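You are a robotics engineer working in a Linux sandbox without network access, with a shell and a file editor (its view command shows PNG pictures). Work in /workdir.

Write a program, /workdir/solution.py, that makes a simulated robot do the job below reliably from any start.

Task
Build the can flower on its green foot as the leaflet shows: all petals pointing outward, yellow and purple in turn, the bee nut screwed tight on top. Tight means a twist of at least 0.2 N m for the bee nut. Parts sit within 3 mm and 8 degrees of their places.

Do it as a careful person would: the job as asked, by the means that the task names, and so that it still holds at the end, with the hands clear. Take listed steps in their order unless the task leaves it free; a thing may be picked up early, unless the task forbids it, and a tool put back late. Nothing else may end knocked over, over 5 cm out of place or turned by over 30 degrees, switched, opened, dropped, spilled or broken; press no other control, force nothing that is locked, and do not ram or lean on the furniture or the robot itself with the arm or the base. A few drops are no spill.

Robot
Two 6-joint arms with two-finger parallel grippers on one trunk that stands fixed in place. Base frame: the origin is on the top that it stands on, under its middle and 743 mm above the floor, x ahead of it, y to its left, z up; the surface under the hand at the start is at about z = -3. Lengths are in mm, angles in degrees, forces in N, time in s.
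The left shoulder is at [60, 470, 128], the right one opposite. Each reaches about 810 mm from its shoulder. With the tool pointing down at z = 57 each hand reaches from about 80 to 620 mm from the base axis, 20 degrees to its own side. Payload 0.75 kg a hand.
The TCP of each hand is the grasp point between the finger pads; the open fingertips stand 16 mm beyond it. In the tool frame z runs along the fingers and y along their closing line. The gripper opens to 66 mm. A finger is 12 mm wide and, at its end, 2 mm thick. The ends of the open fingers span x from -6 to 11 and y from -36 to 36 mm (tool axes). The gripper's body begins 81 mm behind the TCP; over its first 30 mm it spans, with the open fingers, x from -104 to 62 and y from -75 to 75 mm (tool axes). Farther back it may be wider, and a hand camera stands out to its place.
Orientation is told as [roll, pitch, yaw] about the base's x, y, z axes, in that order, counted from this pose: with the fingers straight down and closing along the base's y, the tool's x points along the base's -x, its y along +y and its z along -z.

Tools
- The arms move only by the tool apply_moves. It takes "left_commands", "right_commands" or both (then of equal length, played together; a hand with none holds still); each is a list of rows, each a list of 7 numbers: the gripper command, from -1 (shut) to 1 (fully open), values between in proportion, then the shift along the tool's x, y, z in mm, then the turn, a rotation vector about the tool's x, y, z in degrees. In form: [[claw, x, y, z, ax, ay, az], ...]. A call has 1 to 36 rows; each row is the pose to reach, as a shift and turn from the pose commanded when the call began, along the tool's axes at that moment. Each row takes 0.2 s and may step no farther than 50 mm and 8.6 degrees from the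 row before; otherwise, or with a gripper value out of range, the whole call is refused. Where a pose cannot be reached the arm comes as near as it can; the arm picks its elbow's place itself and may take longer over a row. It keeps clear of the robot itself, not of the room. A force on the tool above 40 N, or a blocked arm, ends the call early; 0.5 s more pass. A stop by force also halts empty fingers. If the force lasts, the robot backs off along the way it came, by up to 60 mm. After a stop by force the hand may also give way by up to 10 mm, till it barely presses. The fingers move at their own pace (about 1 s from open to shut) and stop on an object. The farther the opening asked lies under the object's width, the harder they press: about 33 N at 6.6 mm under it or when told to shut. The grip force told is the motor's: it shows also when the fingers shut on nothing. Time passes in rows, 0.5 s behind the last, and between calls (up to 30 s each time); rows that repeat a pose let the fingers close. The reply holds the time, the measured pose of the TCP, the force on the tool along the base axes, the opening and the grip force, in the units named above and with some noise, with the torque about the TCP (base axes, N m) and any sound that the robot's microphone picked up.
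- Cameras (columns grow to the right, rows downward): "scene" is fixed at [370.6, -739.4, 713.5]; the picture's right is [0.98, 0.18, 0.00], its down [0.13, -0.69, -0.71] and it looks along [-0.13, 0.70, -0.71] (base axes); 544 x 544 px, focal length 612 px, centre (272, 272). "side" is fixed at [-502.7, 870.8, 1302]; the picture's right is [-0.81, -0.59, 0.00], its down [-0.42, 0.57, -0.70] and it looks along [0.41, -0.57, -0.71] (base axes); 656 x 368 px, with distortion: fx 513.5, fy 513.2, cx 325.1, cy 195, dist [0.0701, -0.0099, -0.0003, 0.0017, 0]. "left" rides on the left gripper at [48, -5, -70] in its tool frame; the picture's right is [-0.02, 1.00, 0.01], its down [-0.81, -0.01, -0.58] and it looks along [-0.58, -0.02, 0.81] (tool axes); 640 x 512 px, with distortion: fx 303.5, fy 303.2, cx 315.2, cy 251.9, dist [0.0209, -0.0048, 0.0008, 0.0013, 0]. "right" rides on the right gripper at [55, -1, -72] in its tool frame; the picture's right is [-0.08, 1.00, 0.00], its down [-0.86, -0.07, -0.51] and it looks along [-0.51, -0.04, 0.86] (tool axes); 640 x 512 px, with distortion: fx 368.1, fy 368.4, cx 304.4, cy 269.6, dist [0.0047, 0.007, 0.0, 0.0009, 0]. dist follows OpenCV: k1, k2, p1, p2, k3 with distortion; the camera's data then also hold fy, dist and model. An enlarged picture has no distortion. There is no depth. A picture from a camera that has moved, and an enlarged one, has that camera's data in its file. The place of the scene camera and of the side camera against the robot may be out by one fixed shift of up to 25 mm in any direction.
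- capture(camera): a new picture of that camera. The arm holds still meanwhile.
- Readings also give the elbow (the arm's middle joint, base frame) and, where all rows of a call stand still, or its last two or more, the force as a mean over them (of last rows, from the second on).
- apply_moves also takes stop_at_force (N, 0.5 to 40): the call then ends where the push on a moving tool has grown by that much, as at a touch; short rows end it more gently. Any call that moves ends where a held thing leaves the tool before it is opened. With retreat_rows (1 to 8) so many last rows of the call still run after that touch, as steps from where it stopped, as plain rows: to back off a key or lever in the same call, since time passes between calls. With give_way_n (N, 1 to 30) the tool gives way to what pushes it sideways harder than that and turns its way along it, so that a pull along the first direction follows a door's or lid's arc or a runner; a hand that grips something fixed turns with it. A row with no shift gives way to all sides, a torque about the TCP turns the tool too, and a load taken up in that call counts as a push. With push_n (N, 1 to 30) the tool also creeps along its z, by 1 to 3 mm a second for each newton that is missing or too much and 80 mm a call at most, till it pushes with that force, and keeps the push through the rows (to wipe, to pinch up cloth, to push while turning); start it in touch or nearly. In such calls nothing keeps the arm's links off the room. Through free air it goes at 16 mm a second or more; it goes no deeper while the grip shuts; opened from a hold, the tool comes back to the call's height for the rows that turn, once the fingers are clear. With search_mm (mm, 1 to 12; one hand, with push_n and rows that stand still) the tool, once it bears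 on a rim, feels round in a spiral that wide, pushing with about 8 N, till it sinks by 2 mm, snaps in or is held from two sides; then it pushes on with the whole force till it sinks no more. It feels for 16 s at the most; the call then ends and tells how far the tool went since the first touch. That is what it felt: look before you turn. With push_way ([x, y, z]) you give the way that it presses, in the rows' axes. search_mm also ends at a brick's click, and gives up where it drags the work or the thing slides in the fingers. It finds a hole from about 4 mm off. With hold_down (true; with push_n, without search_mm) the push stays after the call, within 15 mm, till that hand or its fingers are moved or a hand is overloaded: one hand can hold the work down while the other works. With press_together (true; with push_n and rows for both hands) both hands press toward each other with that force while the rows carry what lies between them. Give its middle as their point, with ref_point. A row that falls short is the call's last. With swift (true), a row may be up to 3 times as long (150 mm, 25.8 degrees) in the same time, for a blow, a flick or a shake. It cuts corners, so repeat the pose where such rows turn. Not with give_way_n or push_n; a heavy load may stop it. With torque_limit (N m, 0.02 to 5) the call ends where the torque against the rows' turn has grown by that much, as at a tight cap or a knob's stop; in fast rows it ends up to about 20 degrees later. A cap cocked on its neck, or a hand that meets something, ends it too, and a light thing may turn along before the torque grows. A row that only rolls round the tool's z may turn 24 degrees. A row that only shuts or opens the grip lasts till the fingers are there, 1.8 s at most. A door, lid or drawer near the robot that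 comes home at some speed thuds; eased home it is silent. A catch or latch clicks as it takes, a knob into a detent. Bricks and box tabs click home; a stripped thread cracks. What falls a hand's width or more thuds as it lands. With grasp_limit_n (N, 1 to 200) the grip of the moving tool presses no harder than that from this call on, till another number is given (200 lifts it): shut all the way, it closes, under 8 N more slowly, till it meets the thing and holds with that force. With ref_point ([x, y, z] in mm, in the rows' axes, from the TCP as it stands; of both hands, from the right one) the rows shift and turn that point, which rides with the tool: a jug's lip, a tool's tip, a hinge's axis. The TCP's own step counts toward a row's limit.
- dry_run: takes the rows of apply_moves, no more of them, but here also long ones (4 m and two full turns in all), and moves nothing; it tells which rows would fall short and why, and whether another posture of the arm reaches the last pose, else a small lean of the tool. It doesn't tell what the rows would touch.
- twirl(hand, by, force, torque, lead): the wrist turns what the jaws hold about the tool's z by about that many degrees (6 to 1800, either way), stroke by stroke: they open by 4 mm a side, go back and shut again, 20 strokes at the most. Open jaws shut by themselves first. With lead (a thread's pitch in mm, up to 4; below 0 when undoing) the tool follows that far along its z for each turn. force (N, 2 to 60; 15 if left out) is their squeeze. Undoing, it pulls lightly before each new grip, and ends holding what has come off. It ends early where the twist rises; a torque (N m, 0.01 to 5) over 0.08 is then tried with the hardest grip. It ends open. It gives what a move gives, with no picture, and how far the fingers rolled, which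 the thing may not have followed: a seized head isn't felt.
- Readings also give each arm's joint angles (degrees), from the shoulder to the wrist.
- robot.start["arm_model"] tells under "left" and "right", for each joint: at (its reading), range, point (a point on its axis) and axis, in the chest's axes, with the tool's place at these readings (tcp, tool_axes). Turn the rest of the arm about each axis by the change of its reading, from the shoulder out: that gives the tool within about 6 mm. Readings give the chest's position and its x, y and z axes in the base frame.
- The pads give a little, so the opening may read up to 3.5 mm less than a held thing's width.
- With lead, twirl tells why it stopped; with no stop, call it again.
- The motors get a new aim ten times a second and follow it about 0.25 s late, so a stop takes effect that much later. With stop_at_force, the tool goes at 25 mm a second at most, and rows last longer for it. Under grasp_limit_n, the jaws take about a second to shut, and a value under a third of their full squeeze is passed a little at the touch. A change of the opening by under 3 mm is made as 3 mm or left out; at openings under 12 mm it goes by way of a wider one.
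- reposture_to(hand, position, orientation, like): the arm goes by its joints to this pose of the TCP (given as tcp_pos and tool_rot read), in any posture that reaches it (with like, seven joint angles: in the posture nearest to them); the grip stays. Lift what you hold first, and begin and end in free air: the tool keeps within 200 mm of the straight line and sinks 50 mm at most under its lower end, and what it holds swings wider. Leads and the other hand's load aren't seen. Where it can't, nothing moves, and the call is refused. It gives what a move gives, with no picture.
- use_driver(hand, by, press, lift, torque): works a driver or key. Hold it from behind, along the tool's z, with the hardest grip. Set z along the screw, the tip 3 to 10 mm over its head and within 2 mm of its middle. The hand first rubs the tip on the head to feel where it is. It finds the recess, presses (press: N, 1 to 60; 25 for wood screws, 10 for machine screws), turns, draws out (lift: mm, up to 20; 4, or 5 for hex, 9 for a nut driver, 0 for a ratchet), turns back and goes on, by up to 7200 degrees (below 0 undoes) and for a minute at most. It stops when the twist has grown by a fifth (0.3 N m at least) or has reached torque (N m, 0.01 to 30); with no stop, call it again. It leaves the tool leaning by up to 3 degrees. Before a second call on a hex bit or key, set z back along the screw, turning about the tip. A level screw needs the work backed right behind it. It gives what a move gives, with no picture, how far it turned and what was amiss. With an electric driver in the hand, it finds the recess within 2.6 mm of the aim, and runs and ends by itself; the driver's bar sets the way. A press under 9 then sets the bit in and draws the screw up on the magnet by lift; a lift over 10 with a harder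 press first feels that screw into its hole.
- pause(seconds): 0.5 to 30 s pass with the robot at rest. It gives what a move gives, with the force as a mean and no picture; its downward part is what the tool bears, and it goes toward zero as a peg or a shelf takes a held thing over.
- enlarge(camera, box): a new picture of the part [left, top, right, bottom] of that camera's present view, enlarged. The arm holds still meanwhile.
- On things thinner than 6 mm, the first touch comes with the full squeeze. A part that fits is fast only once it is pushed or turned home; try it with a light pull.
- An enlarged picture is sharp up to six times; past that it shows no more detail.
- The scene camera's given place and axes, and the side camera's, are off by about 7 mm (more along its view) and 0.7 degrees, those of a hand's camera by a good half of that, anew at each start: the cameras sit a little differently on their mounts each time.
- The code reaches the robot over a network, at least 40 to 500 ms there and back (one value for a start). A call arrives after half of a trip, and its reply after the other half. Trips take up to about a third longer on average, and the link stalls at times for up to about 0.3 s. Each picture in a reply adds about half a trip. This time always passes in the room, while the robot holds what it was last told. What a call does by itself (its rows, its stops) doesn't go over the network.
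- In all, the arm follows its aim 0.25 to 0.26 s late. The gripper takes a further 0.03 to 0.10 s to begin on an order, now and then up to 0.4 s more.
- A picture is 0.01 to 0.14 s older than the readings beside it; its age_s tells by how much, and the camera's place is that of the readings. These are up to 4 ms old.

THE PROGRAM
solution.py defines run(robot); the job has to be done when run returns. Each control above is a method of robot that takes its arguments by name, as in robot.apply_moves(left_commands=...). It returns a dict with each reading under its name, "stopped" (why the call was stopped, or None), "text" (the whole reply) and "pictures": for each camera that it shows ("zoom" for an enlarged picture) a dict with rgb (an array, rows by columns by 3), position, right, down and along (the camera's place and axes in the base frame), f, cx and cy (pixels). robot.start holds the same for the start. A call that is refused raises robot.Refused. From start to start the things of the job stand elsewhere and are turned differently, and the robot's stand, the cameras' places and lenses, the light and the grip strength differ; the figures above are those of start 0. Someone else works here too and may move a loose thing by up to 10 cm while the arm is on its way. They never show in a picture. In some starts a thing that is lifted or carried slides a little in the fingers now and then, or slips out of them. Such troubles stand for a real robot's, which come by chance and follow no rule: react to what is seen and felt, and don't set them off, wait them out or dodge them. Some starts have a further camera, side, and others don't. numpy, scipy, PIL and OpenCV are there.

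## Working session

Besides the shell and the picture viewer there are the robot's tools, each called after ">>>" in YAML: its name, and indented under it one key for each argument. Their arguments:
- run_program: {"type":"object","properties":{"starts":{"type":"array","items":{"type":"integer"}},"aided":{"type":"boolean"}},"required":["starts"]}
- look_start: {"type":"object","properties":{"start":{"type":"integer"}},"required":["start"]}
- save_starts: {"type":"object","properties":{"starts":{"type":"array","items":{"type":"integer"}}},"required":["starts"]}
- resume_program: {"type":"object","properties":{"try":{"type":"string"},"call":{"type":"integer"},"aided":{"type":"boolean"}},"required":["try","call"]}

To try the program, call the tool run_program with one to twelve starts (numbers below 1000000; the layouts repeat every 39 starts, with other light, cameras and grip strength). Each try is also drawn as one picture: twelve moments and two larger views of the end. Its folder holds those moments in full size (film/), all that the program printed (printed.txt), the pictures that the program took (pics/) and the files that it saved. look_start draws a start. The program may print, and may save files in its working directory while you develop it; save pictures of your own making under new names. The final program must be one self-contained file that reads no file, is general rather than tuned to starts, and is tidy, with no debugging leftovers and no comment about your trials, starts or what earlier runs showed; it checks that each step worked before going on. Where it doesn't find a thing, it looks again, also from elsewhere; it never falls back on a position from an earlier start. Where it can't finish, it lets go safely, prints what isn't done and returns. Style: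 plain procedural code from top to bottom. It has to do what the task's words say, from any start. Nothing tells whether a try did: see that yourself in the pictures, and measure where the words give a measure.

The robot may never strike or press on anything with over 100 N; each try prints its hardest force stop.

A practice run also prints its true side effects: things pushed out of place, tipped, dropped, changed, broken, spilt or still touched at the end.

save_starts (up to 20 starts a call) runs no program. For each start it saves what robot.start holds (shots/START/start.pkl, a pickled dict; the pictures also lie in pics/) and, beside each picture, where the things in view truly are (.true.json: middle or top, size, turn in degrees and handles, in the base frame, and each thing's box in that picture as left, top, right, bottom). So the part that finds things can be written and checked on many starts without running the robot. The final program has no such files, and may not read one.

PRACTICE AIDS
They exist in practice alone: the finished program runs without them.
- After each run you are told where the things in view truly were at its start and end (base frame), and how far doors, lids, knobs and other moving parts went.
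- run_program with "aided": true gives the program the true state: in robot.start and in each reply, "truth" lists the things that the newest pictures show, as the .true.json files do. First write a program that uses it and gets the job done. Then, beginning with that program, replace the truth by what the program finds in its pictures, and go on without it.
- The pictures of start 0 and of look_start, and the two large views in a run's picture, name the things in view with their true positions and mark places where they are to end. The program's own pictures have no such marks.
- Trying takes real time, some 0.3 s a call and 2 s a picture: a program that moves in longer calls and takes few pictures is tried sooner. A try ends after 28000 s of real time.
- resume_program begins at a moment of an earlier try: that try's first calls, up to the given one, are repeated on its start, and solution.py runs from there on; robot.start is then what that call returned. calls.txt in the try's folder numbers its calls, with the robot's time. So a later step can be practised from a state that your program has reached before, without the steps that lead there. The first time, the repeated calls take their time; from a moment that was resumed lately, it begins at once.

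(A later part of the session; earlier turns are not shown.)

```bash
cd /workdir && ls -la . src dev runs && wc -l src/*.py
```

```text
.:
total 164
drwxr-xr-x 10 agent agent  4096 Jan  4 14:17 .
drwxr-xr-x 22 root  root   4096 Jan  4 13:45 ..
drwxr-xr-x  2 agent agent  4096 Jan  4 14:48 __pycache__
drwxr-xr-x  3 agent agent  4096 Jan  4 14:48 dev
-rw-r--r--  1 agent agent 56316 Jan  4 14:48 main.py
drwxr-xr-x  2 agent agent  4096 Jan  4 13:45 pics
drwxr-xr-x 19 agent agent  4096 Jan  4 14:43 runs
drwxr-xr-x 44 agent agent  4096 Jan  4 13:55 shots
-rw-r--r--  1 agent agent 58599 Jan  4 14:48 solution.py
drwxr-xr-x  2 agent agent  4096 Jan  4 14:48 src
drwxr-xr-x  3 agent agent  4096 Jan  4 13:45 start0
drwxr-xr-x  2 agent agent  4096 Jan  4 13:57 view

dev:
total 172
drwxr-xr-x  3 agent agent 4096 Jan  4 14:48 .
drwxr-xr-x 10 agent agent 4096 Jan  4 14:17 ..
drwxr-xr-x  2 agent agent 4096 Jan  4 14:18 __pycache__
-rw-r--r--  1 agent agent  780 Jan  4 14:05 a1.py
-rw-r--r--  1 agent agent 1383 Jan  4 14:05 a2.py
-rw-r--r--  1 agent agent  920 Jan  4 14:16 a3.py
-rw-r--r--  1 agent agent 1463 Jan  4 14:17 a4.py
-rw-r--r--  1 agent agent 2020 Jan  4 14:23 a5.py
-rw-r--r--  1 agent agent 1779 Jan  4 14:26 b1.py
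-rw-r--r--  1 agent agent  542 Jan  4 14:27 b2.py
-rw-r--r--  1 agent agent 2246 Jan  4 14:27 b3.py
-rw-r--r--  1 agent agent  986 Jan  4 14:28 b4.py
-rw-r--r--  1 agent agent 2973 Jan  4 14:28 b5.py
-rw-r--r--  1 agent agent  276 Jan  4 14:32 b6.py
-rw-r--r--  1 agent agent  505 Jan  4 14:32 b7.py
-rw-r--r--  1 agent agent  492 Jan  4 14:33 b8.py
-rw-r--r--  1 agent agent 2733 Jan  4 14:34 b9.py
-rwxr-xr-x  1 agent agent   83 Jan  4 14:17 build.sh
-rw-r--r--  1 agent agent 2169 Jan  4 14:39 c1.py
-rw-r--r--  1 agent agent  695 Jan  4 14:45 c2.py
-rw-r--r--  1 agent agent  583 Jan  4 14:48 c3.py
-rw-r--r--  1 agent agent  617 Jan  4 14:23 cal1.pkl
-rw-r--r--  1 agent agent 8914 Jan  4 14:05 disc7.pkl
-rw-r--r--  1 agent agent 2820 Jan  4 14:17 e1.py
-rw-r--r--  1 agent agent 2518 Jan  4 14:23 e2.py
-rw-r--r--  1 agent agent 1432 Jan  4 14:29 e3.py
-rw-r--r--  1 agent agent  901 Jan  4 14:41 e4.py
-rw-r--r--  1 agent agent  214 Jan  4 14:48 e5.py
-rw-r--r--  1 agent agent 6493 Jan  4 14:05 fit0.py
-rw-r--r--  1 agent agent 2069 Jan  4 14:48 hooks.py
-rw-r--r--  1 agent agent 4518 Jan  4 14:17 lib0.py
-rw-r--r--  1 agent agent  973 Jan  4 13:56 mont.py
-rw-r--r--  1 agent agent 8008 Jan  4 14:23 obs11.pkl
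-rw-r--r--  1 agent agent 1953 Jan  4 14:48 off.py
-rw-r--r--  1 agent agent 1541 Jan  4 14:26 rect.py
-rw-r--r--  1 agent agent  440 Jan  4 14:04 scales.npy
-rw-r--r--  1 agent agent  252 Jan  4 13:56 truth.py
-rwxr-xr-x  1 agent agent  129 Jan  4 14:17 use.sh

runs:
total 76
drwxr-xr-x 19 agent agent 4096 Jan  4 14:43 .
drwxr-xr-x 10 agent agent 4096 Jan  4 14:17 ..
drwxr-xr-x  3 agent agent 4096 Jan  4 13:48 002_start1
drwxr-xr-x  4 agent agent 4096 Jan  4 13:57 005_start1
drwxr-xr-x  4 agent agent 4096 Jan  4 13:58 006_start1
drwxr-xr-x  4 agent agent 4096 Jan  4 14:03 007_start1
drwxr-xr-x  4 agent agent 4096 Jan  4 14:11 008_start1
drwxr-xr-x  4 agent agent 4096 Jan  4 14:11 008_start38
drwxr-xr-x  4 agent agent 4096 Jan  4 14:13 009_start1
drwxr-xr-x  4 agent agent 4096 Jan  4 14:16 010_start1
drwxr-xr-x  4 agent agent 4096 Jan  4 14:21 011_start1
drwxr-xr-x  4 agent agent 4096 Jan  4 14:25 012_start1
drwxr-xr-x  4 agent agent 4096 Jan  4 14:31 013_start1
drwxr-xr-x  4 agent agent 4096 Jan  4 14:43 014_start0
drwxr-xr-x  4 agent agent 4096 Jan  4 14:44 014_start15
drwxr-xr-x  4 agent agent 4096 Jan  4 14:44 014_start22
drwxr-xr-x  4 agent agent 4096 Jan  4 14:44 014_start29
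drwxr-xr-x  4 agent agent 4096 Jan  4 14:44 014_start38
drwxr-xr-x  4 agent agent 4096 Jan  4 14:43 014_start9

src:
total 76
drwxr-xr-x  2 agent agent  4096 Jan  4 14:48 .
drwxr-xr-x 10 agent agent  4096 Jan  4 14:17 ..
-rw-r--r--  1 agent agent  2754 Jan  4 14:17 00_head.py
-rw-r--r--  1 agent agent  7489 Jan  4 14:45 10_arm.py
-rw-r--r--  1 agent agent  9064 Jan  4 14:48 20_shapes.py
-rw-r--r--  1 agent agent  5678 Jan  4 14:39 30_space.py
-rw-r--r--  1 agent agent  7227 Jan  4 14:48 40_pictures.py
-rw-r--r--  1 agent agent 12728 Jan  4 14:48 50_fitting.py
-rw-r--r--  1 agent agent 11376 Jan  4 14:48 60_survey.py
   99 src/00_head.py
  185 src/10_arm.py
  150 src/20_shapes.py
  110 src/30_space.py
  162 src/40_pictures.py
  227 src/50_fitting.py
  229 src/60_survey.py
 1162 total
```

```bash
cd /workdir && cat src/00_head.py src/10_arm.py
```

```text
"""Builds the can flower with two arms and their hand cameras.

Lengths are in mm and angles in degrees. Poses are 4 x 4 matrices, in the base frame unless told otherwise.
"""
import itertools

import cv2
import numpy as np
from numpy.linalg import inv, norm
from scipy.optimize import least_squares
from scipy.spatial import ConvexHull, cKDTree
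from scipy.spatial.transform import Rotation

HANDS = ("left", "right")
UP = np.array([0.0, 0.0, 1.0])

LINK = {}    # the robot and its latest readings
ARMS = {}    # for each hand: its command, friction and calibration
WORLD = {}   # what has been seen on the table
SHAPES = {}  # the models of the parts, at their present size


class Setback(Exception):
    """A step did not work; it may be tried again."""


# ---------------------------------------------------------------- geometry

def rot(vector):
    return Rotation.from_rotvec(np.radians(vector)).as_matrix()


def rot_vector(matrix):
    return np.degrees(Rotation.from_matrix(matrix).as_rotvec())


def frame(matrix=None, place=(0, 0, 0)):
    pose = np.eye(4)
    if matrix is not None:
        pose[:3, :3] = matrix
    pose[:3, 3] = place
    return pose


def shift(x=0.0, y=0.0, z=0.0):
    return frame(None, (x, y, z))


def turn(axis, angle):
    """A turn about "x", "y" or "z"."""
    i, j = {"x": (1, 2), "y": (2, 0), "z": (0, 1)}[axis]
    pose = np.eye(4)
    pose[i, i] = pose[j, j] = np.cos(np.radians(angle))
    pose[j, i] = np.sin(np.radians(angle))
    pose[i, j] = -pose[j, i]
    return pose


def nudge(six):
    return frame(rot(six[3:6]), six[:3])


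def six_of(pose):
    return np.r_[pose[:3, 3], rot_vector(pose[:3, :3])]


def moved(pose, points):
    return np.asarray(points) @ pose[:3, :3].T + pose[:3, 3]


def unit(vector):
    return vector / (norm(vector, axis=-1, keepdims=True) + 1e-12)


def wrap(angle, period=360.0):
    return (angle + period / 2) % period - period / 2


def bearing(vector):
    return np.degrees(np.arctan2(vector[1], vector[0]))


def angle_between(a, b):
    return np.degrees(np.arctan2(norm(np.cross(a, b)), np.dot(a, b)))


def aligned(pose, axis):
    """The pose turned the shortest way about its origin till its z runs along the axis."""
    swing = unit(np.cross(pose[:3, 2], axis)) * angle_between(pose[:3, 2], axis)
    return frame(rot(swing) @ pose[:3, :3], pose[:3, 3])


def straight(start, end, step=12.0, swing=6.0):
    """Poses along the straight way from start (left out) to end."""
    way, twist = end[:3, 3] - start[:3, 3], rot_vector(start[:3, :3].T @ end[:3, :3])
    count = max(1, int(np.ceil(max(norm(way) / step, norm(twist) / swing))))
    return [frame(start[:3, :3] @ rot(twist * t), start[:3, 3] + way * t) for t in np.arange(1, count + 1) / count]


# ---------------------------------------------------------------- the arms

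JOINTS = [0, 1, 3, 4, 5, 6]
UPPER_ARM, FOREARM, HAND_LENGTH = np.array([59.55, 0.0, 300.0]), 300.0, 199.75
LOWEST = np.array([-165.0, -95.0, 26.0, -165.0, 14.0, -170.0])
HIGHEST = np.array([165.0, 66.0, 170.0, 165.0, 121.0, 170.0])
DEAD_BAND = np.array([0.13, 0.75, 0.35, 0.10, 0.10, 0.15])
FULL_GAP = 66.0


def set_up_arms(robot):
    LINK.update(robot=robot, last=robot.start)
    for hand in HANDS:
        model = robot.start["arm_model"][hand]
        side = np.sign(model["axis"][0][2])
        roll, pitch, yaw = 5 * np.round(np.array(robot.start[hand + "_tool_rot"]) / 5)
        ARMS[hand] = dict(
            shoulder=np.add(model["point"][1], np.round(robot.start["chest position"])),
            signs=np.array([side, 1, 1, side, 1, side]), offsets=np.zeros(6), gap=FULL_GAP, load=None,
            command=told_pose(robot.start[hand + "_tcp_pos"], [roll, pitch, yaw]),
            bias=np.zeros(6), band=DEAD_BAND.copy(), casts=[])
        mount = inv(read_pose(hand)) @ camera_frame(robot.start["pictures"][hand])
        ARMS[hand].update(told_mount=mount, mount=mount)


def told_pose(place, angles):
    return frame(Rotation.from_euler("xyz", angles, degrees=True).as_matrix(), place) @ turn("y", 180)


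def read_pose(hand):
    return told_pose(LINK["last"][hand + "_tcp_pos"], LINK["last"][hand + "_tool_rot"])


def camera_frame(picture):
    axes = np.array([picture["right"], picture["down"], picture["along"]]).T
    return frame(Rotation.from_matrix(axes).as_matrix(), picture["position"])


def other(hand):
    return HANDS[1 - HANDS.index(hand)]


def forward(hand, joints):
    q = joints * ARMS[hand]["signs"]
    elbow = shift(*ARMS[hand]["shoulder"]) @ turn("z", q[0]) @ turn("y", q[1]) @ shift(*UPPER_ARM)
    wrist = elbow @ turn("y", q[2]) @ shift(z=FOREARM) @ turn("z", q[3]) @ turn("y", q[4])
    return wrist @ turn("z", q[5]) @ shift(z=HAND_LENGTH)


def inverse(hand, poses):
    """The joint angles, elbow up, for one pose or for a stack of them."""
    poses = np.asarray(poses)
    x, y, z = np.moveaxis(poses[..., :3, 3] - HAND_LENGTH * poses[..., :3, 2] - ARMS[hand]["shoulder"], -1, 0)
    upper, crook = norm(UPPER_ARM), np.arctan2(UPPER_ARM[0], UPPER_ARM[2])
    bend = np.arccos(np.clip((x * x + y * y + z * z - upper ** 2 - FOREARM ** 2) / (2 * upper * FOREARM), -1, 1))
    waist = np.arctan2(y, x)
    lean = np.arctan2(np.hypot(x, y), z) - np.arctan2(FOREARM * np.sin(bend), upper + FOREARM * np.cos(bend))
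    forearm = Rotation.from_euler("ZY", np.stack([waist, lean + bend], -1)).as_matrix()
    rest = np.swapaxes(forearm, -1, -2) @ poses[..., :3, :3]
    joints = [waist, lean - crook, bend + crook, np.arctan2(rest[..., 1, 2], rest[..., 0, 2]),
              np.arccos(np.clip(rest[..., 2, 2], -1, 1)), np.arctan2(rest[..., 2, 1], -rest[..., 2, 0])]
    return np.degrees(np.stack(joints, -1)) * ARMS[hand]["signs"]


def joints_for(hand, poses):
    """The joint readings at which the tool truly has these poses."""
    return wrap(inverse(hand, poses) - ARMS[hand]["offsets"])


def pose_at(hand, joints):
    return forward(hand, joints + ARMS[hand]["offsets"])


def joint_room(joints):
    return np.minimum(joints - LOWEST, HIGHEST - joints).min(-1)


def jacobian(hand, joints):
    back = inv(forward(hand, joints))
    return np.stack([six_of(back @ forward(hand, joints + step)) * 100 for step in np.eye(6) / 100], 1)


def read_joints(hand):
    """The joint readings, made finer by the reading of the tool's pose."""
    joints = np.array(LINK["last"][hand + "_joint angles"])[JOINTS]
    slope = jacobian(hand, joints)
    rest = six_of(inv(forward(hand, joints)) @ read_pose(hand))
    return joints + np.linalg.solve(slope.T @ slope + np.eye(6), slope.T @ rest)


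def tool_pose(hand):
    return pose_at(hand, read_joints(hand))


def finger_gap(hand):
    return LINK["last"][hand + "_finger_gap"]


def call(name, **arguments):
    try:
        reply = getattr(LINK["robot"], name)(**arguments)
    except LINK["robot"].Refused as refusal:
        raise Setback(f"{name} was refused: {refusal}") from None
    if "left_tcp_pos" in reply:
        LINK["last"] = reply
    return reply


def rows_for(hand, poses):
    back, claw = inv(ARMS[hand]["command"]), 2 * ARMS[hand]["gap"] / FULL_GAP - 1
    return {hand + "_commands": [[float(claw)] + six_of(back @ pose).tolist() for pose in poses]}


def send(hand, poses, **options):
    """Plays commanded poses as rows, and keeps track of where the command stands."""
    arm = ARMS[hand]
    for first in range(0, len(poses), 36):
        batch = poses[first:first + 36]
        reply = call("apply_moves", **rows_for(hand, batch), **options)
        arm["command"] = batch[-1]
        if reply["stopped"] or "out of reach" in reply["text"]:
            arm["command"] = read_pose(hand)
            raise Setback(reply["stopped"] or "the arm fell short")
    return reply


def follow(hand, path, rest=0, **options):
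    """Leads the joints along a path, commanding each beyond its aim by what friction holds back."""
    arm = ARMS[hand]
    start = at = read_joints(hand)
    way, poses = np.zeros(6), []
    reach, swing = (140.0, 24.0) if options.get("swift") else (48.0, 8.3)
    for joints in path:
        way = np.clip(0.5 * way + (joints - at) / 0.08, -1, 1)
        order, at = joints - arm["bias"] + arm["band"] * way, joints
        poses += straight(poses[-1] if poses else arm["command"], forward(hand, order), reach, swing)
    send(hand, poses + poses[-1:] * rest, **options)
    return start, way


def learn_friction(hand, aim, way):
    arm = ARMS[hand]
    miss = np.clip(read_joints(hand) - aim, -0.6, 0.6)
    arm["bias"] = np.clip(arm["bias"] + 0.55 * miss, -3.0, 3.0)
    arm["band"] = np.clip(arm["band"] - 0.06 * miss * way, 0.5 * DEAD_BAND, 1.8 * DEAD_BAND)


def glide(hand, goal, step=12.0, rest=1, free=True):
    """Moves the tool in a straight line. It is free if it is to touch nothing at the end."""
    path = joints_for(hand, straight(tool_pose(hand), goal, step))
    if joint_room(path).min() < -3 or np.abs(np.diff([read_joints(hand), *path], axis=0)).max() > 45:
        raise Setback("the way is out of reach")
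    _, way = follow(hand, path, rest)
    if free:
        learn_friction(hand, path[-1], way)


def miss_of(hand, goal, point):
    """How far a point that rides with the tool lies from where the goal puts it."""
    return moved(tool_pose(hand), point) - moved(goal, point)


def settle(hand, goal, point=(0, 0, 12), across=0.6, along=1.2, tries=8):
    """Corrects the tool's pose till the point is where the goal puts it."""
    for _ in range(tries):
        miss = miss_of(hand, goal, point)
        if norm(miss[:2]) < across and abs(miss[2]) < along:
            return True
        glide(hand, goal, rest=0)
    return False


def set_gap(hand, gap, **options):
    ARMS[hand]["gap"] = float(np.clip(gap, 0, FULL_GAP))
    return send(hand, [ARMS[hand]["command"]], **options)


def swing_path(hand, start, end):
    """A straight way in joint space, in steps of one row."""
    poses = [forward(hand, start + (end - start) * t) for t in np.linspace(0, 1, 7)]
    steps = np.array([six_of(inv(a) @ b) for a, b in zip(poses, poses[1:])])
    count = int(6 * max(norm(steps[:, :3], axis=1).max() / 45, norm(steps[:, 3:], axis=1).max() / 16)) + 1
    return [start + (end - start) * t for t in np.arange(1, count + 1) / count]
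```

```bash
cd /workdir && cat src/20_shapes.py src/30_space.py
```

```text
# ---------------------------------------------------------------- the parts' shapes
# A piece is a convex solid with sampled edges. An edge sample holds its point, its direction, the normals of
# the faces on its two sides, and its sharpness: 1 for a ridge, -1 for a hollow, 0 if it shows only in outline.

STACK = ["bead", "leaves", "bead", "large disc", "spacer", "small disc", "dome", "bee"]
PETAL_OF = {"large disc": "large petal", "small disc": "small petal"}
KIT = {("foot", "green"): 1, ("bead", "green"): 2, ("leaves", "green"): 1, ("large disc", "wood"): 1,
       ("large petal", "purple"): 3, ("large petal", "yellow"): 3, ("spacer", "white"): 1,
       ("small disc", "wood"): 1, ("small petal", "teal"): 6, ("dome", "orange"): 1, ("bee", "brass"): 1}
LARGE_BLADE = [2.2, 3.4, 5.5, 7.7, 10.1, 12.5, 14.75, 16.7, 18.05, 18.7, 18.2, 16.6, 13.4, 8.5, 0]
SMALL_BLADE = [2.2, 3.1, 4.6, 6.3, 8.15, 10.0, 11.7, 13.2, 14.3, 14.7, 14.35, 13.0, 10.55, 6.7, 0]
LEAF_BLADE = [3.0, 4.75, 6.5, 8.15, 9.55, 10.7, 11.5, 11.9, 11.9, 11.45, 10.5, 9.0, 6.95, 4.3, 0]


def circle(radius, height, count, start=0.0):
    angles = np.radians(start) + np.arange(count) * 2 * np.pi / count
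    return np.c_[radius * np.cos(angles), radius * np.sin(angles), np.full(count, float(height))]


def between(a, b, spacing):
    count = max(1, int(round(norm(np.subtract(b, a)) / spacing)))
    return np.add(a, np.outer((np.arange(count) + 0.5) / count, np.subtract(b, a)))


def edge_samples(points, ways, first, second, sharp):
    columns = [np.broadcast_to(column, points.shape) for column in (points, ways, first, second)]
    return np.c_[np.hstack(columns), np.full(len(points), float(sharp))]


def turned_piece(profile, sharp=(), painted=True):
    """A round piece, from (radius, height) pairs that run up its outside and then inward."""
    profile = np.array(profile, float)
    normals = unit(np.diff(profile, axis=0)[:, ::-1] * [1, -1])
    edges, skin = [], []
    for i in range(1, len(profile) - 1):
        count = int(np.clip(5 * profile[i, 0], 20, 110))
        hollow = np.linalg.det(normals[i - 1:i + 1]) < -0.5
        edges.append(edge_samples(circle(*profile[i], count), circle(1, 0, count, 90), circle(*normals[i - 1], count),
                                  circle(*normals[i], count), -1 if hollow else i in sharp))
    for low, high, normal in zip(profile, profile[1:], normals):
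        for radius, height in between(low, high, 3.0):
            count = int(2 * radius) + 3
            skin.append(np.c_[circle(radius, height, count), circle(*normal, count)])
        if high[1] - low[1] > 1.4:
            for spot in between(low, high, max(1.1, norm(high - low) / 45)):
                edges.append(edge_samples(circle(*spot, 48), circle(*unit(high - low), 48), circle(*normal, 48, -3.75),
                                          circle(*normal, 48, 3.75), False))
    corners = np.vstack([circle(radius, height, 14) for radius, height in profile])
    return dict(edges=np.vstack(edges), skin=np.vstack(skin), corners=corners, painted=painted)


def blade_piece(pose, length, widths):
    side = np.c_[np.linspace(0, length, len(widths)), widths, np.zeros(len(widths))]
    rim = moved(pose, np.vstack([side, side[-2::-1] * [1, -1, 1]]))
    edges = [edge_samples(between(a, b, 1.6), unit(b - a), pose[:3, 2], -pose[:3, 2], True)
             for a, b in zip(rim, rim[1:])]
    face = np.vstack([np.linspace(spot, spot * [1, -1, 1], int(spot[1] / 1.6) + 1) for spot in side])
    skin = np.c_[moved(pose, face), np.tile(pose[:3, 2], (len(face), 1))]
    return dict(edges=np.vstack(edges), skin=skin, corners=np.vstack([rim, rim - 0.3 * pose[:3, 2]]), painted=True)


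def tab_piece():
    quarters = np.array([[1, 1, 1], [-1, 1, 1], [-1, -1, 1], [1, -1, 1]])
    top, knee, tip = quarters * [4, 1.5, 0], quarters * [4, 1.5, -7.7], quarters * [2.8, 0.3, -9.7]
    walls, slopes = circle(1, 0, 4, 90), circle(0.86, -0.51, 4, 90)
    edges, skin = [], []
    for i in range(4):
        j = (i + 1) % 4
        for a, b, first, second in ((top[j], knee[j], walls[i], walls[j]), (knee[j], tip[j], slopes[i], slopes[j]),
                                    (knee[i], knee[j], walls[i], slopes[i]), (tip[i], tip[j], slopes[i], -UP)):
            edges.append(edge_samples(between(a, b, 1.1), unit(b - a), first, second, False))
        skin.append(np.c_[np.vstack([between(top[i], knee[i], 3), tip[i]]), np.tile(walls[i], (4, 1))])
    return dict(edges=np.vstack(edges), skin=np.vstack(skin), corners=np.vstack([top, knee, tip]), painted=False)


def plate_piece(radius):
    piece = turned_piece([(4.5, 0), (radius - 0.6, 0), (radius, 0.55), (radius, 9.4), (radius - 0.6, 10), (10, 10)])
    for angle in range(0, 360, 60):
        slot = moved(turn("z", angle) @ shift(radius - 8, 0, 10),
                     [[-4.23, -1.73, 0], [4.23, -1.73, 0], [4.23, 1.73, 0], [-4.23, 1.73, 0]])
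        sides = [edge_samples(between(a, b, 1.2), unit(b - a), UP, UP, True) for a, b in zip(slot, slot[[1, 2, 3, 0]])]
        piece["edges"] = np.vstack([piece["edges"], *sides])
    return piece


def bead_piece(radius, height, foot, crown):
    """A bored piece. Foot and crown give the rounding of an end: its ring's radius and depth, and its height."""
    profile = [(3.45, 2), (3.45, 1.05), (4.5, 0), (foot[0], foot[1]), (radius, foot[2]), (radius, height - crown[2]),
               (crown[0], height - crown[1]), (4.5, height), (3.45, height - 1.05), (3.45, height - 2)]
    return turned_piece(profile, sharp=(1, 2, 3, 6, 7, 8))


def design():
    """The pieces of each kind of part at full size."""
    knob = turned_piece([(0, 0), (5.55, 0), (5.88, 0.4), (5.88, 9.5), (5.55, 10), (0, 10)], sharp=(4,))
    root = shift(4, 0, 1.5) @ turn("y", -14)
    leaf = shift(6.8, 0, 1.65) @ turn("y", -10.1)
    hub = turned_piece([(10.5, 10), (10, 10), (10, 21), (9, 22), (4.45, 22), (3.45, 20.95), (3.45, 20)], (3, 4, 5))
    figure = turned_piece([(0, 12.5), (10, 14), (11.5, 18), (11.5, 26), (0, 27)], painted=False)
    return {
        "foot": [turned_piece([(49, 0), (50, 0.55), (50, 10.8), (49.4, 11.9), (11, 18.4), (0, 18.4)]),
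                 turned_piece([(3.5, 18.4), (2.92, 18.4), (2.92, 151), (1.9, 152.6), (0, 152.6)], painted=False)],
        "bead": [bead_piece(9, 22, (8.1, 0.9, 3), (8.1, 0.9, 3))],
        "spacer": [bead_piece(10, 14, (9.4, 0.6, 2), (9.4, 0.6, 2))],
        "dome": [bead_piece(14, 12, (13.2, 0, 0.8), (12, 0.95, 3.4))],
        "leaves": [dict(bead_piece(7.95, 12, (7.6, 0.3, 0.9), (7.6, 0.3, 0.9)), painted=False),
                   blade_piece(leaf, 54, LEAF_BLADE), blade_piece(turn("z", 180) @ leaf, 54, LEAF_BLADE)],
        "large disc": [plate_piece(42), hub],
        "small disc": [plate_piece(36), hub],
        "large petal": [knob, tab_piece(), blade_piece(root, 60, LARGE_BLADE)],
        "small petal": [knob, tab_piece(), blade_piece(root, 42, SMALL_BLADE)],
        "bee": [turned_piece([(3, 0), (12.5, 0), (13, 1), (13, 11), (12.55, 12), (0, 12)], sharp=(4,)),
                dict(figure, edges=np.zeros((0, 13)))]}


def planes_of(corners):
    return np.unique(ConvexHull(corners).equations.round(4), axis=0)


def build_shapes(scale):
    WORLD["scale"] = scale
    for kind, pieces in design().items():
        corners = [piece["corners"] * scale for piece in pieces]
        hull = np.vstack(corners)
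        shape = dict(corners=corners, planes=[planes_of(points) for points in corners], height=hull[:, 2].max(),
                     middle=(hull.min(0) + hull.max(0)) / 2, hull=hull[ConvexHull(hull).vertices])
        shape["radius"] = norm(hull - shape["middle"], axis=1).max()
        for name in ("edges", "skin"):
            shape[name] = np.vstack([piece[name] for piece in pieces])
            shape[name][:, :3] *= scale
            shape[name + " piece"] = np.repeat(range(len(pieces)), [len(piece[name]) for piece in pieces])
        shape["painted"] = np.array([piece["painted"] for piece in pieces])[shape["skin piece"]]
        shape["period"] = 360 if "petal" in kind else 60 if "disc" in kind else 180 if kind == "leaves" else 0
        shape["rests"] = {name: shift(z=-moved(pose, hull)[:, 2].min()) @ pose for name, pose in leanings(kind).items()}
        SHAPES[kind] = shape


def leanings(kind):
    """The ways in which a part can lie on the table."""
    upright, over = np.eye(4), turn("x", 180)
    if "petal" in kind:
        rise, flop = (17.8, 5.1) if kind == "large petal" else (16.7, 1.9)
        return {"upright": turn("y", 22.6) if kind == "large petal" else upright, "over": turn("y", -flop) @ over,
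                "left side": turn("y", -rise) @ turn("x", -90), "right side": turn("y", -rise) @ turn("x", 90)}
    if "disc" in kind:
        return {"upright": upright, "over": turn("x", 160 if kind == "large disc" else 156)}
    lying = {"bead": ["side"], "spacer": ["side"], "dome": ["side", "over"], "bee": ["side"], "leaves": ["over"]}
    return {"upright": upright, **{name: over if name == "over" else turn("x", 90) for name in lying.get(kind, [])}}


# ---------------------------------------------------------------- free space

FINGERTIP = np.array([2.5, 0.0, 16.5])
PARKED = np.array([-8.0, -28.0, 104.0, 0.0, 95.0, 0.0])
FAR = 30.0


def finger_section(back):
    """Half the width, the inner face's setback and the thickness of a finger, this far behind its tip."""
    return min(5 + 0.36 * back, 29), 0.07 * back, min(2 + 0.42 * back, 24)


def hand_balls(hand, gap):
    """Balls (x, y, z, radius) that fill the hand, in its tool frame."""
    balls = []
    for back, side in itertools.product((1.2, 4, 7.5, 12.5, 19.5, 28.5, 40, 56, 76), (-1, 1)):
        half, setback, thickness = finger_section(back)
        for x in np.linspace(-1, 1, 3) * (half - thickness / 2):
            balls.append([FINGERTIP[0] + x, side * (gap / 2 + setback + thickness / 2), FINGERTIP[2] - back,
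                          thickness / 2 + 0.03 * back])
    balls += [[x, y, -93, 21] for x in (-16, 12) for y in np.linspace(-62, 62, 6)]
    balls += [[*ARMS[hand]["mount"][:3, 3] - [0, 0, 9], 19], [35, 0, -102, 22], [-90, 0, -117, 44], [-52, 0, -120, 30]]
    return np.array(balls + [[-8, 0, z, 42] for z in (-128, -165, -200)])


def load_balls(kind, grasp):
    """Balls on a part that is held with this grasp, in the tool frame."""
    skin = SHAPES[kind]["skin"][:, :3]
    _, sparse = np.unique(np.round(skin / 9), axis=0, return_index=True)
    return np.c_[moved(inv(grasp), skin[sparse]), np.full(len(sparse), 5.0)]


def arm_balls(hand, poses, gap, extra=None):
    """The middles (pose, ball, 3) and the radii of the balls that fill the hand and the forearm."""
    balls = hand_balls(hand, gap) if extra is None else np.vstack([hand_balls(hand, gap), extra])
    middles = np.einsum("kij,nj->kni", poses[:, :3, :3], balls[:, :3]) + poses[:, None, :3, 3]
    joints = inverse(hand, poses) * ARMS[hand]["signs"]
    elbow = Rotation.from_euler("ZY", joints[:, :2], degrees=True).apply(UPPER_ARM) + ARMS[hand]["shoulder"]
    wrist = poses[:, :3, 3] - HAND_LENGTH * poses[:, :3, 2]
    forearm = wrist[:, None] + np.linspace(0.2, 1, 5)[:, None] * (elbow - wrist)[:, None]
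    return np.hstack([middles, forearm]), np.r_[balls[:, 3], np.full(5, 42.0)]


def robot_cloud():
    """Points on the robot's post and on the bases of its arms."""
    rings = [circle(55 if z < 95 else 28, z, 32) for z in range(5, 600, 12)]
    for hand in HANDS:
        under = ARMS[hand]["shoulder"] * [1, 1, 0]
        rings += [circle(80 if z < 90 else 62, z, 44) + under for z in range(5, 175, 12)]
    return np.vstack(rings)


def part_cloud(part):
    return moved(part["pose"], SHAPES[part["kind"]]["skin"][:, :3])


def obstacles(*left_out):
    """A search tree of points on all that stands on the table, but for some parts."""
    clouds = [part_cloud(part) for part in WORLD["parts"]
              if part["state"] in ("loose", "built") and not any(part is out for out in left_out)]
    return cKDTree(np.vstack([WORLD["fixed"], *clouds]), balanced_tree=False)


def clearances(hand, poses, gap, tree, extra=None, far=FAR):
    """For each tool pose, the least distance from the arm to the table and to the obstacles."""
    middles, radii = arm_balls(hand, np.asarray(poses), gap, extra)
    room = middles[..., 2] - WORLD["table"] - radii
    for group in (radii < 8, (radii >= 8) & (radii < 25), radii >= 25):
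        distances = tree.query(middles[:, group], distance_upper_bound=radii[group].max() + far)[0]
        room[:, group] = np.minimum(room[:, group], distances - radii[group])
    return np.minimum(room.min(1), far)


def route_room(hand, stops, tree):
    """How much more room a route has than it needs; it needs less near its ends."""
    path = [stops[0]]
    for a, b in zip(stops, stops[1:]):
        path += list(np.linspace(a, b, 2 + int(np.abs((b - a) * [1, 1, 1, 0.5, 0.5, 0.3]).max() / 1.8))[1:])
    poses = np.array([pose_at(hand, joints) for joints in path])
    load = ARMS[hand]["load"]
    room = clearances(hand, poses, ARMS[hand]["gap"], tree, load_balls(load["kind"], load["grasp"]) if load else None)
    needs = [min(room[end], 8) - 3 + 0.15 * norm(poses[:, :3, 3] - poses[end, :3, 3], axis=1) for end in (0, -1)]
    return (room - np.minimum(np.minimum(*needs), 18)).min()


def raised(joints, rise, fold=0):
    return np.clip(joints + [0, -rise - fold, fold, 0, 0, 0], LOWEST, HIGHEST) if rise or fold else joints


def travel(hand, goal, rest=2):
    """Swings the arm to these joint readings, over or round what is in the way."""
    if goal is not PARKED and np.abs(read_joints(other(hand)) - PARKED)[:3].max() > 8:
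        travel(other(hand), PARKED, rest=0)
    start, tree = read_joints(hand), obstacles()
    routes = [[start, goal]] + [[start, raised((start + goal) / 2, rise), goal] for rise in (4, 9, 15)]
    rises = sorted(itertools.product((0, 6, 13, 22), (0, 6, 13, 22), (0, 25)), key=sum)[1:]
    routes += [[start, raised(start, up, fold), raised(goal, down, fold), goal] for up, down, fold in rises]
    routes += [[start, raised(start, up), raised(start, 24, 25), raised(goal, 24, 25), raised(goal, down), goal]
               for up, down in itertools.product((8, 20), repeat=2)]
    route = next((route for route in routes if route_room(hand, route, tree) >= 0), None)
    if route is None:
        route = max(routes, key=lambda route: route_room(hand, route, tree))
        if route_room(hand, route, tree) < -8:
            raise Setback("there is no free way")
    path = [joints for a, b in zip(route, route[1:]) if a is not b for joints in swing_path(hand, a, b)]
    _, way = follow(hand, path, rest, swift=True)
    if rest > 1:
        learn_friction(hand, goal, way)
```

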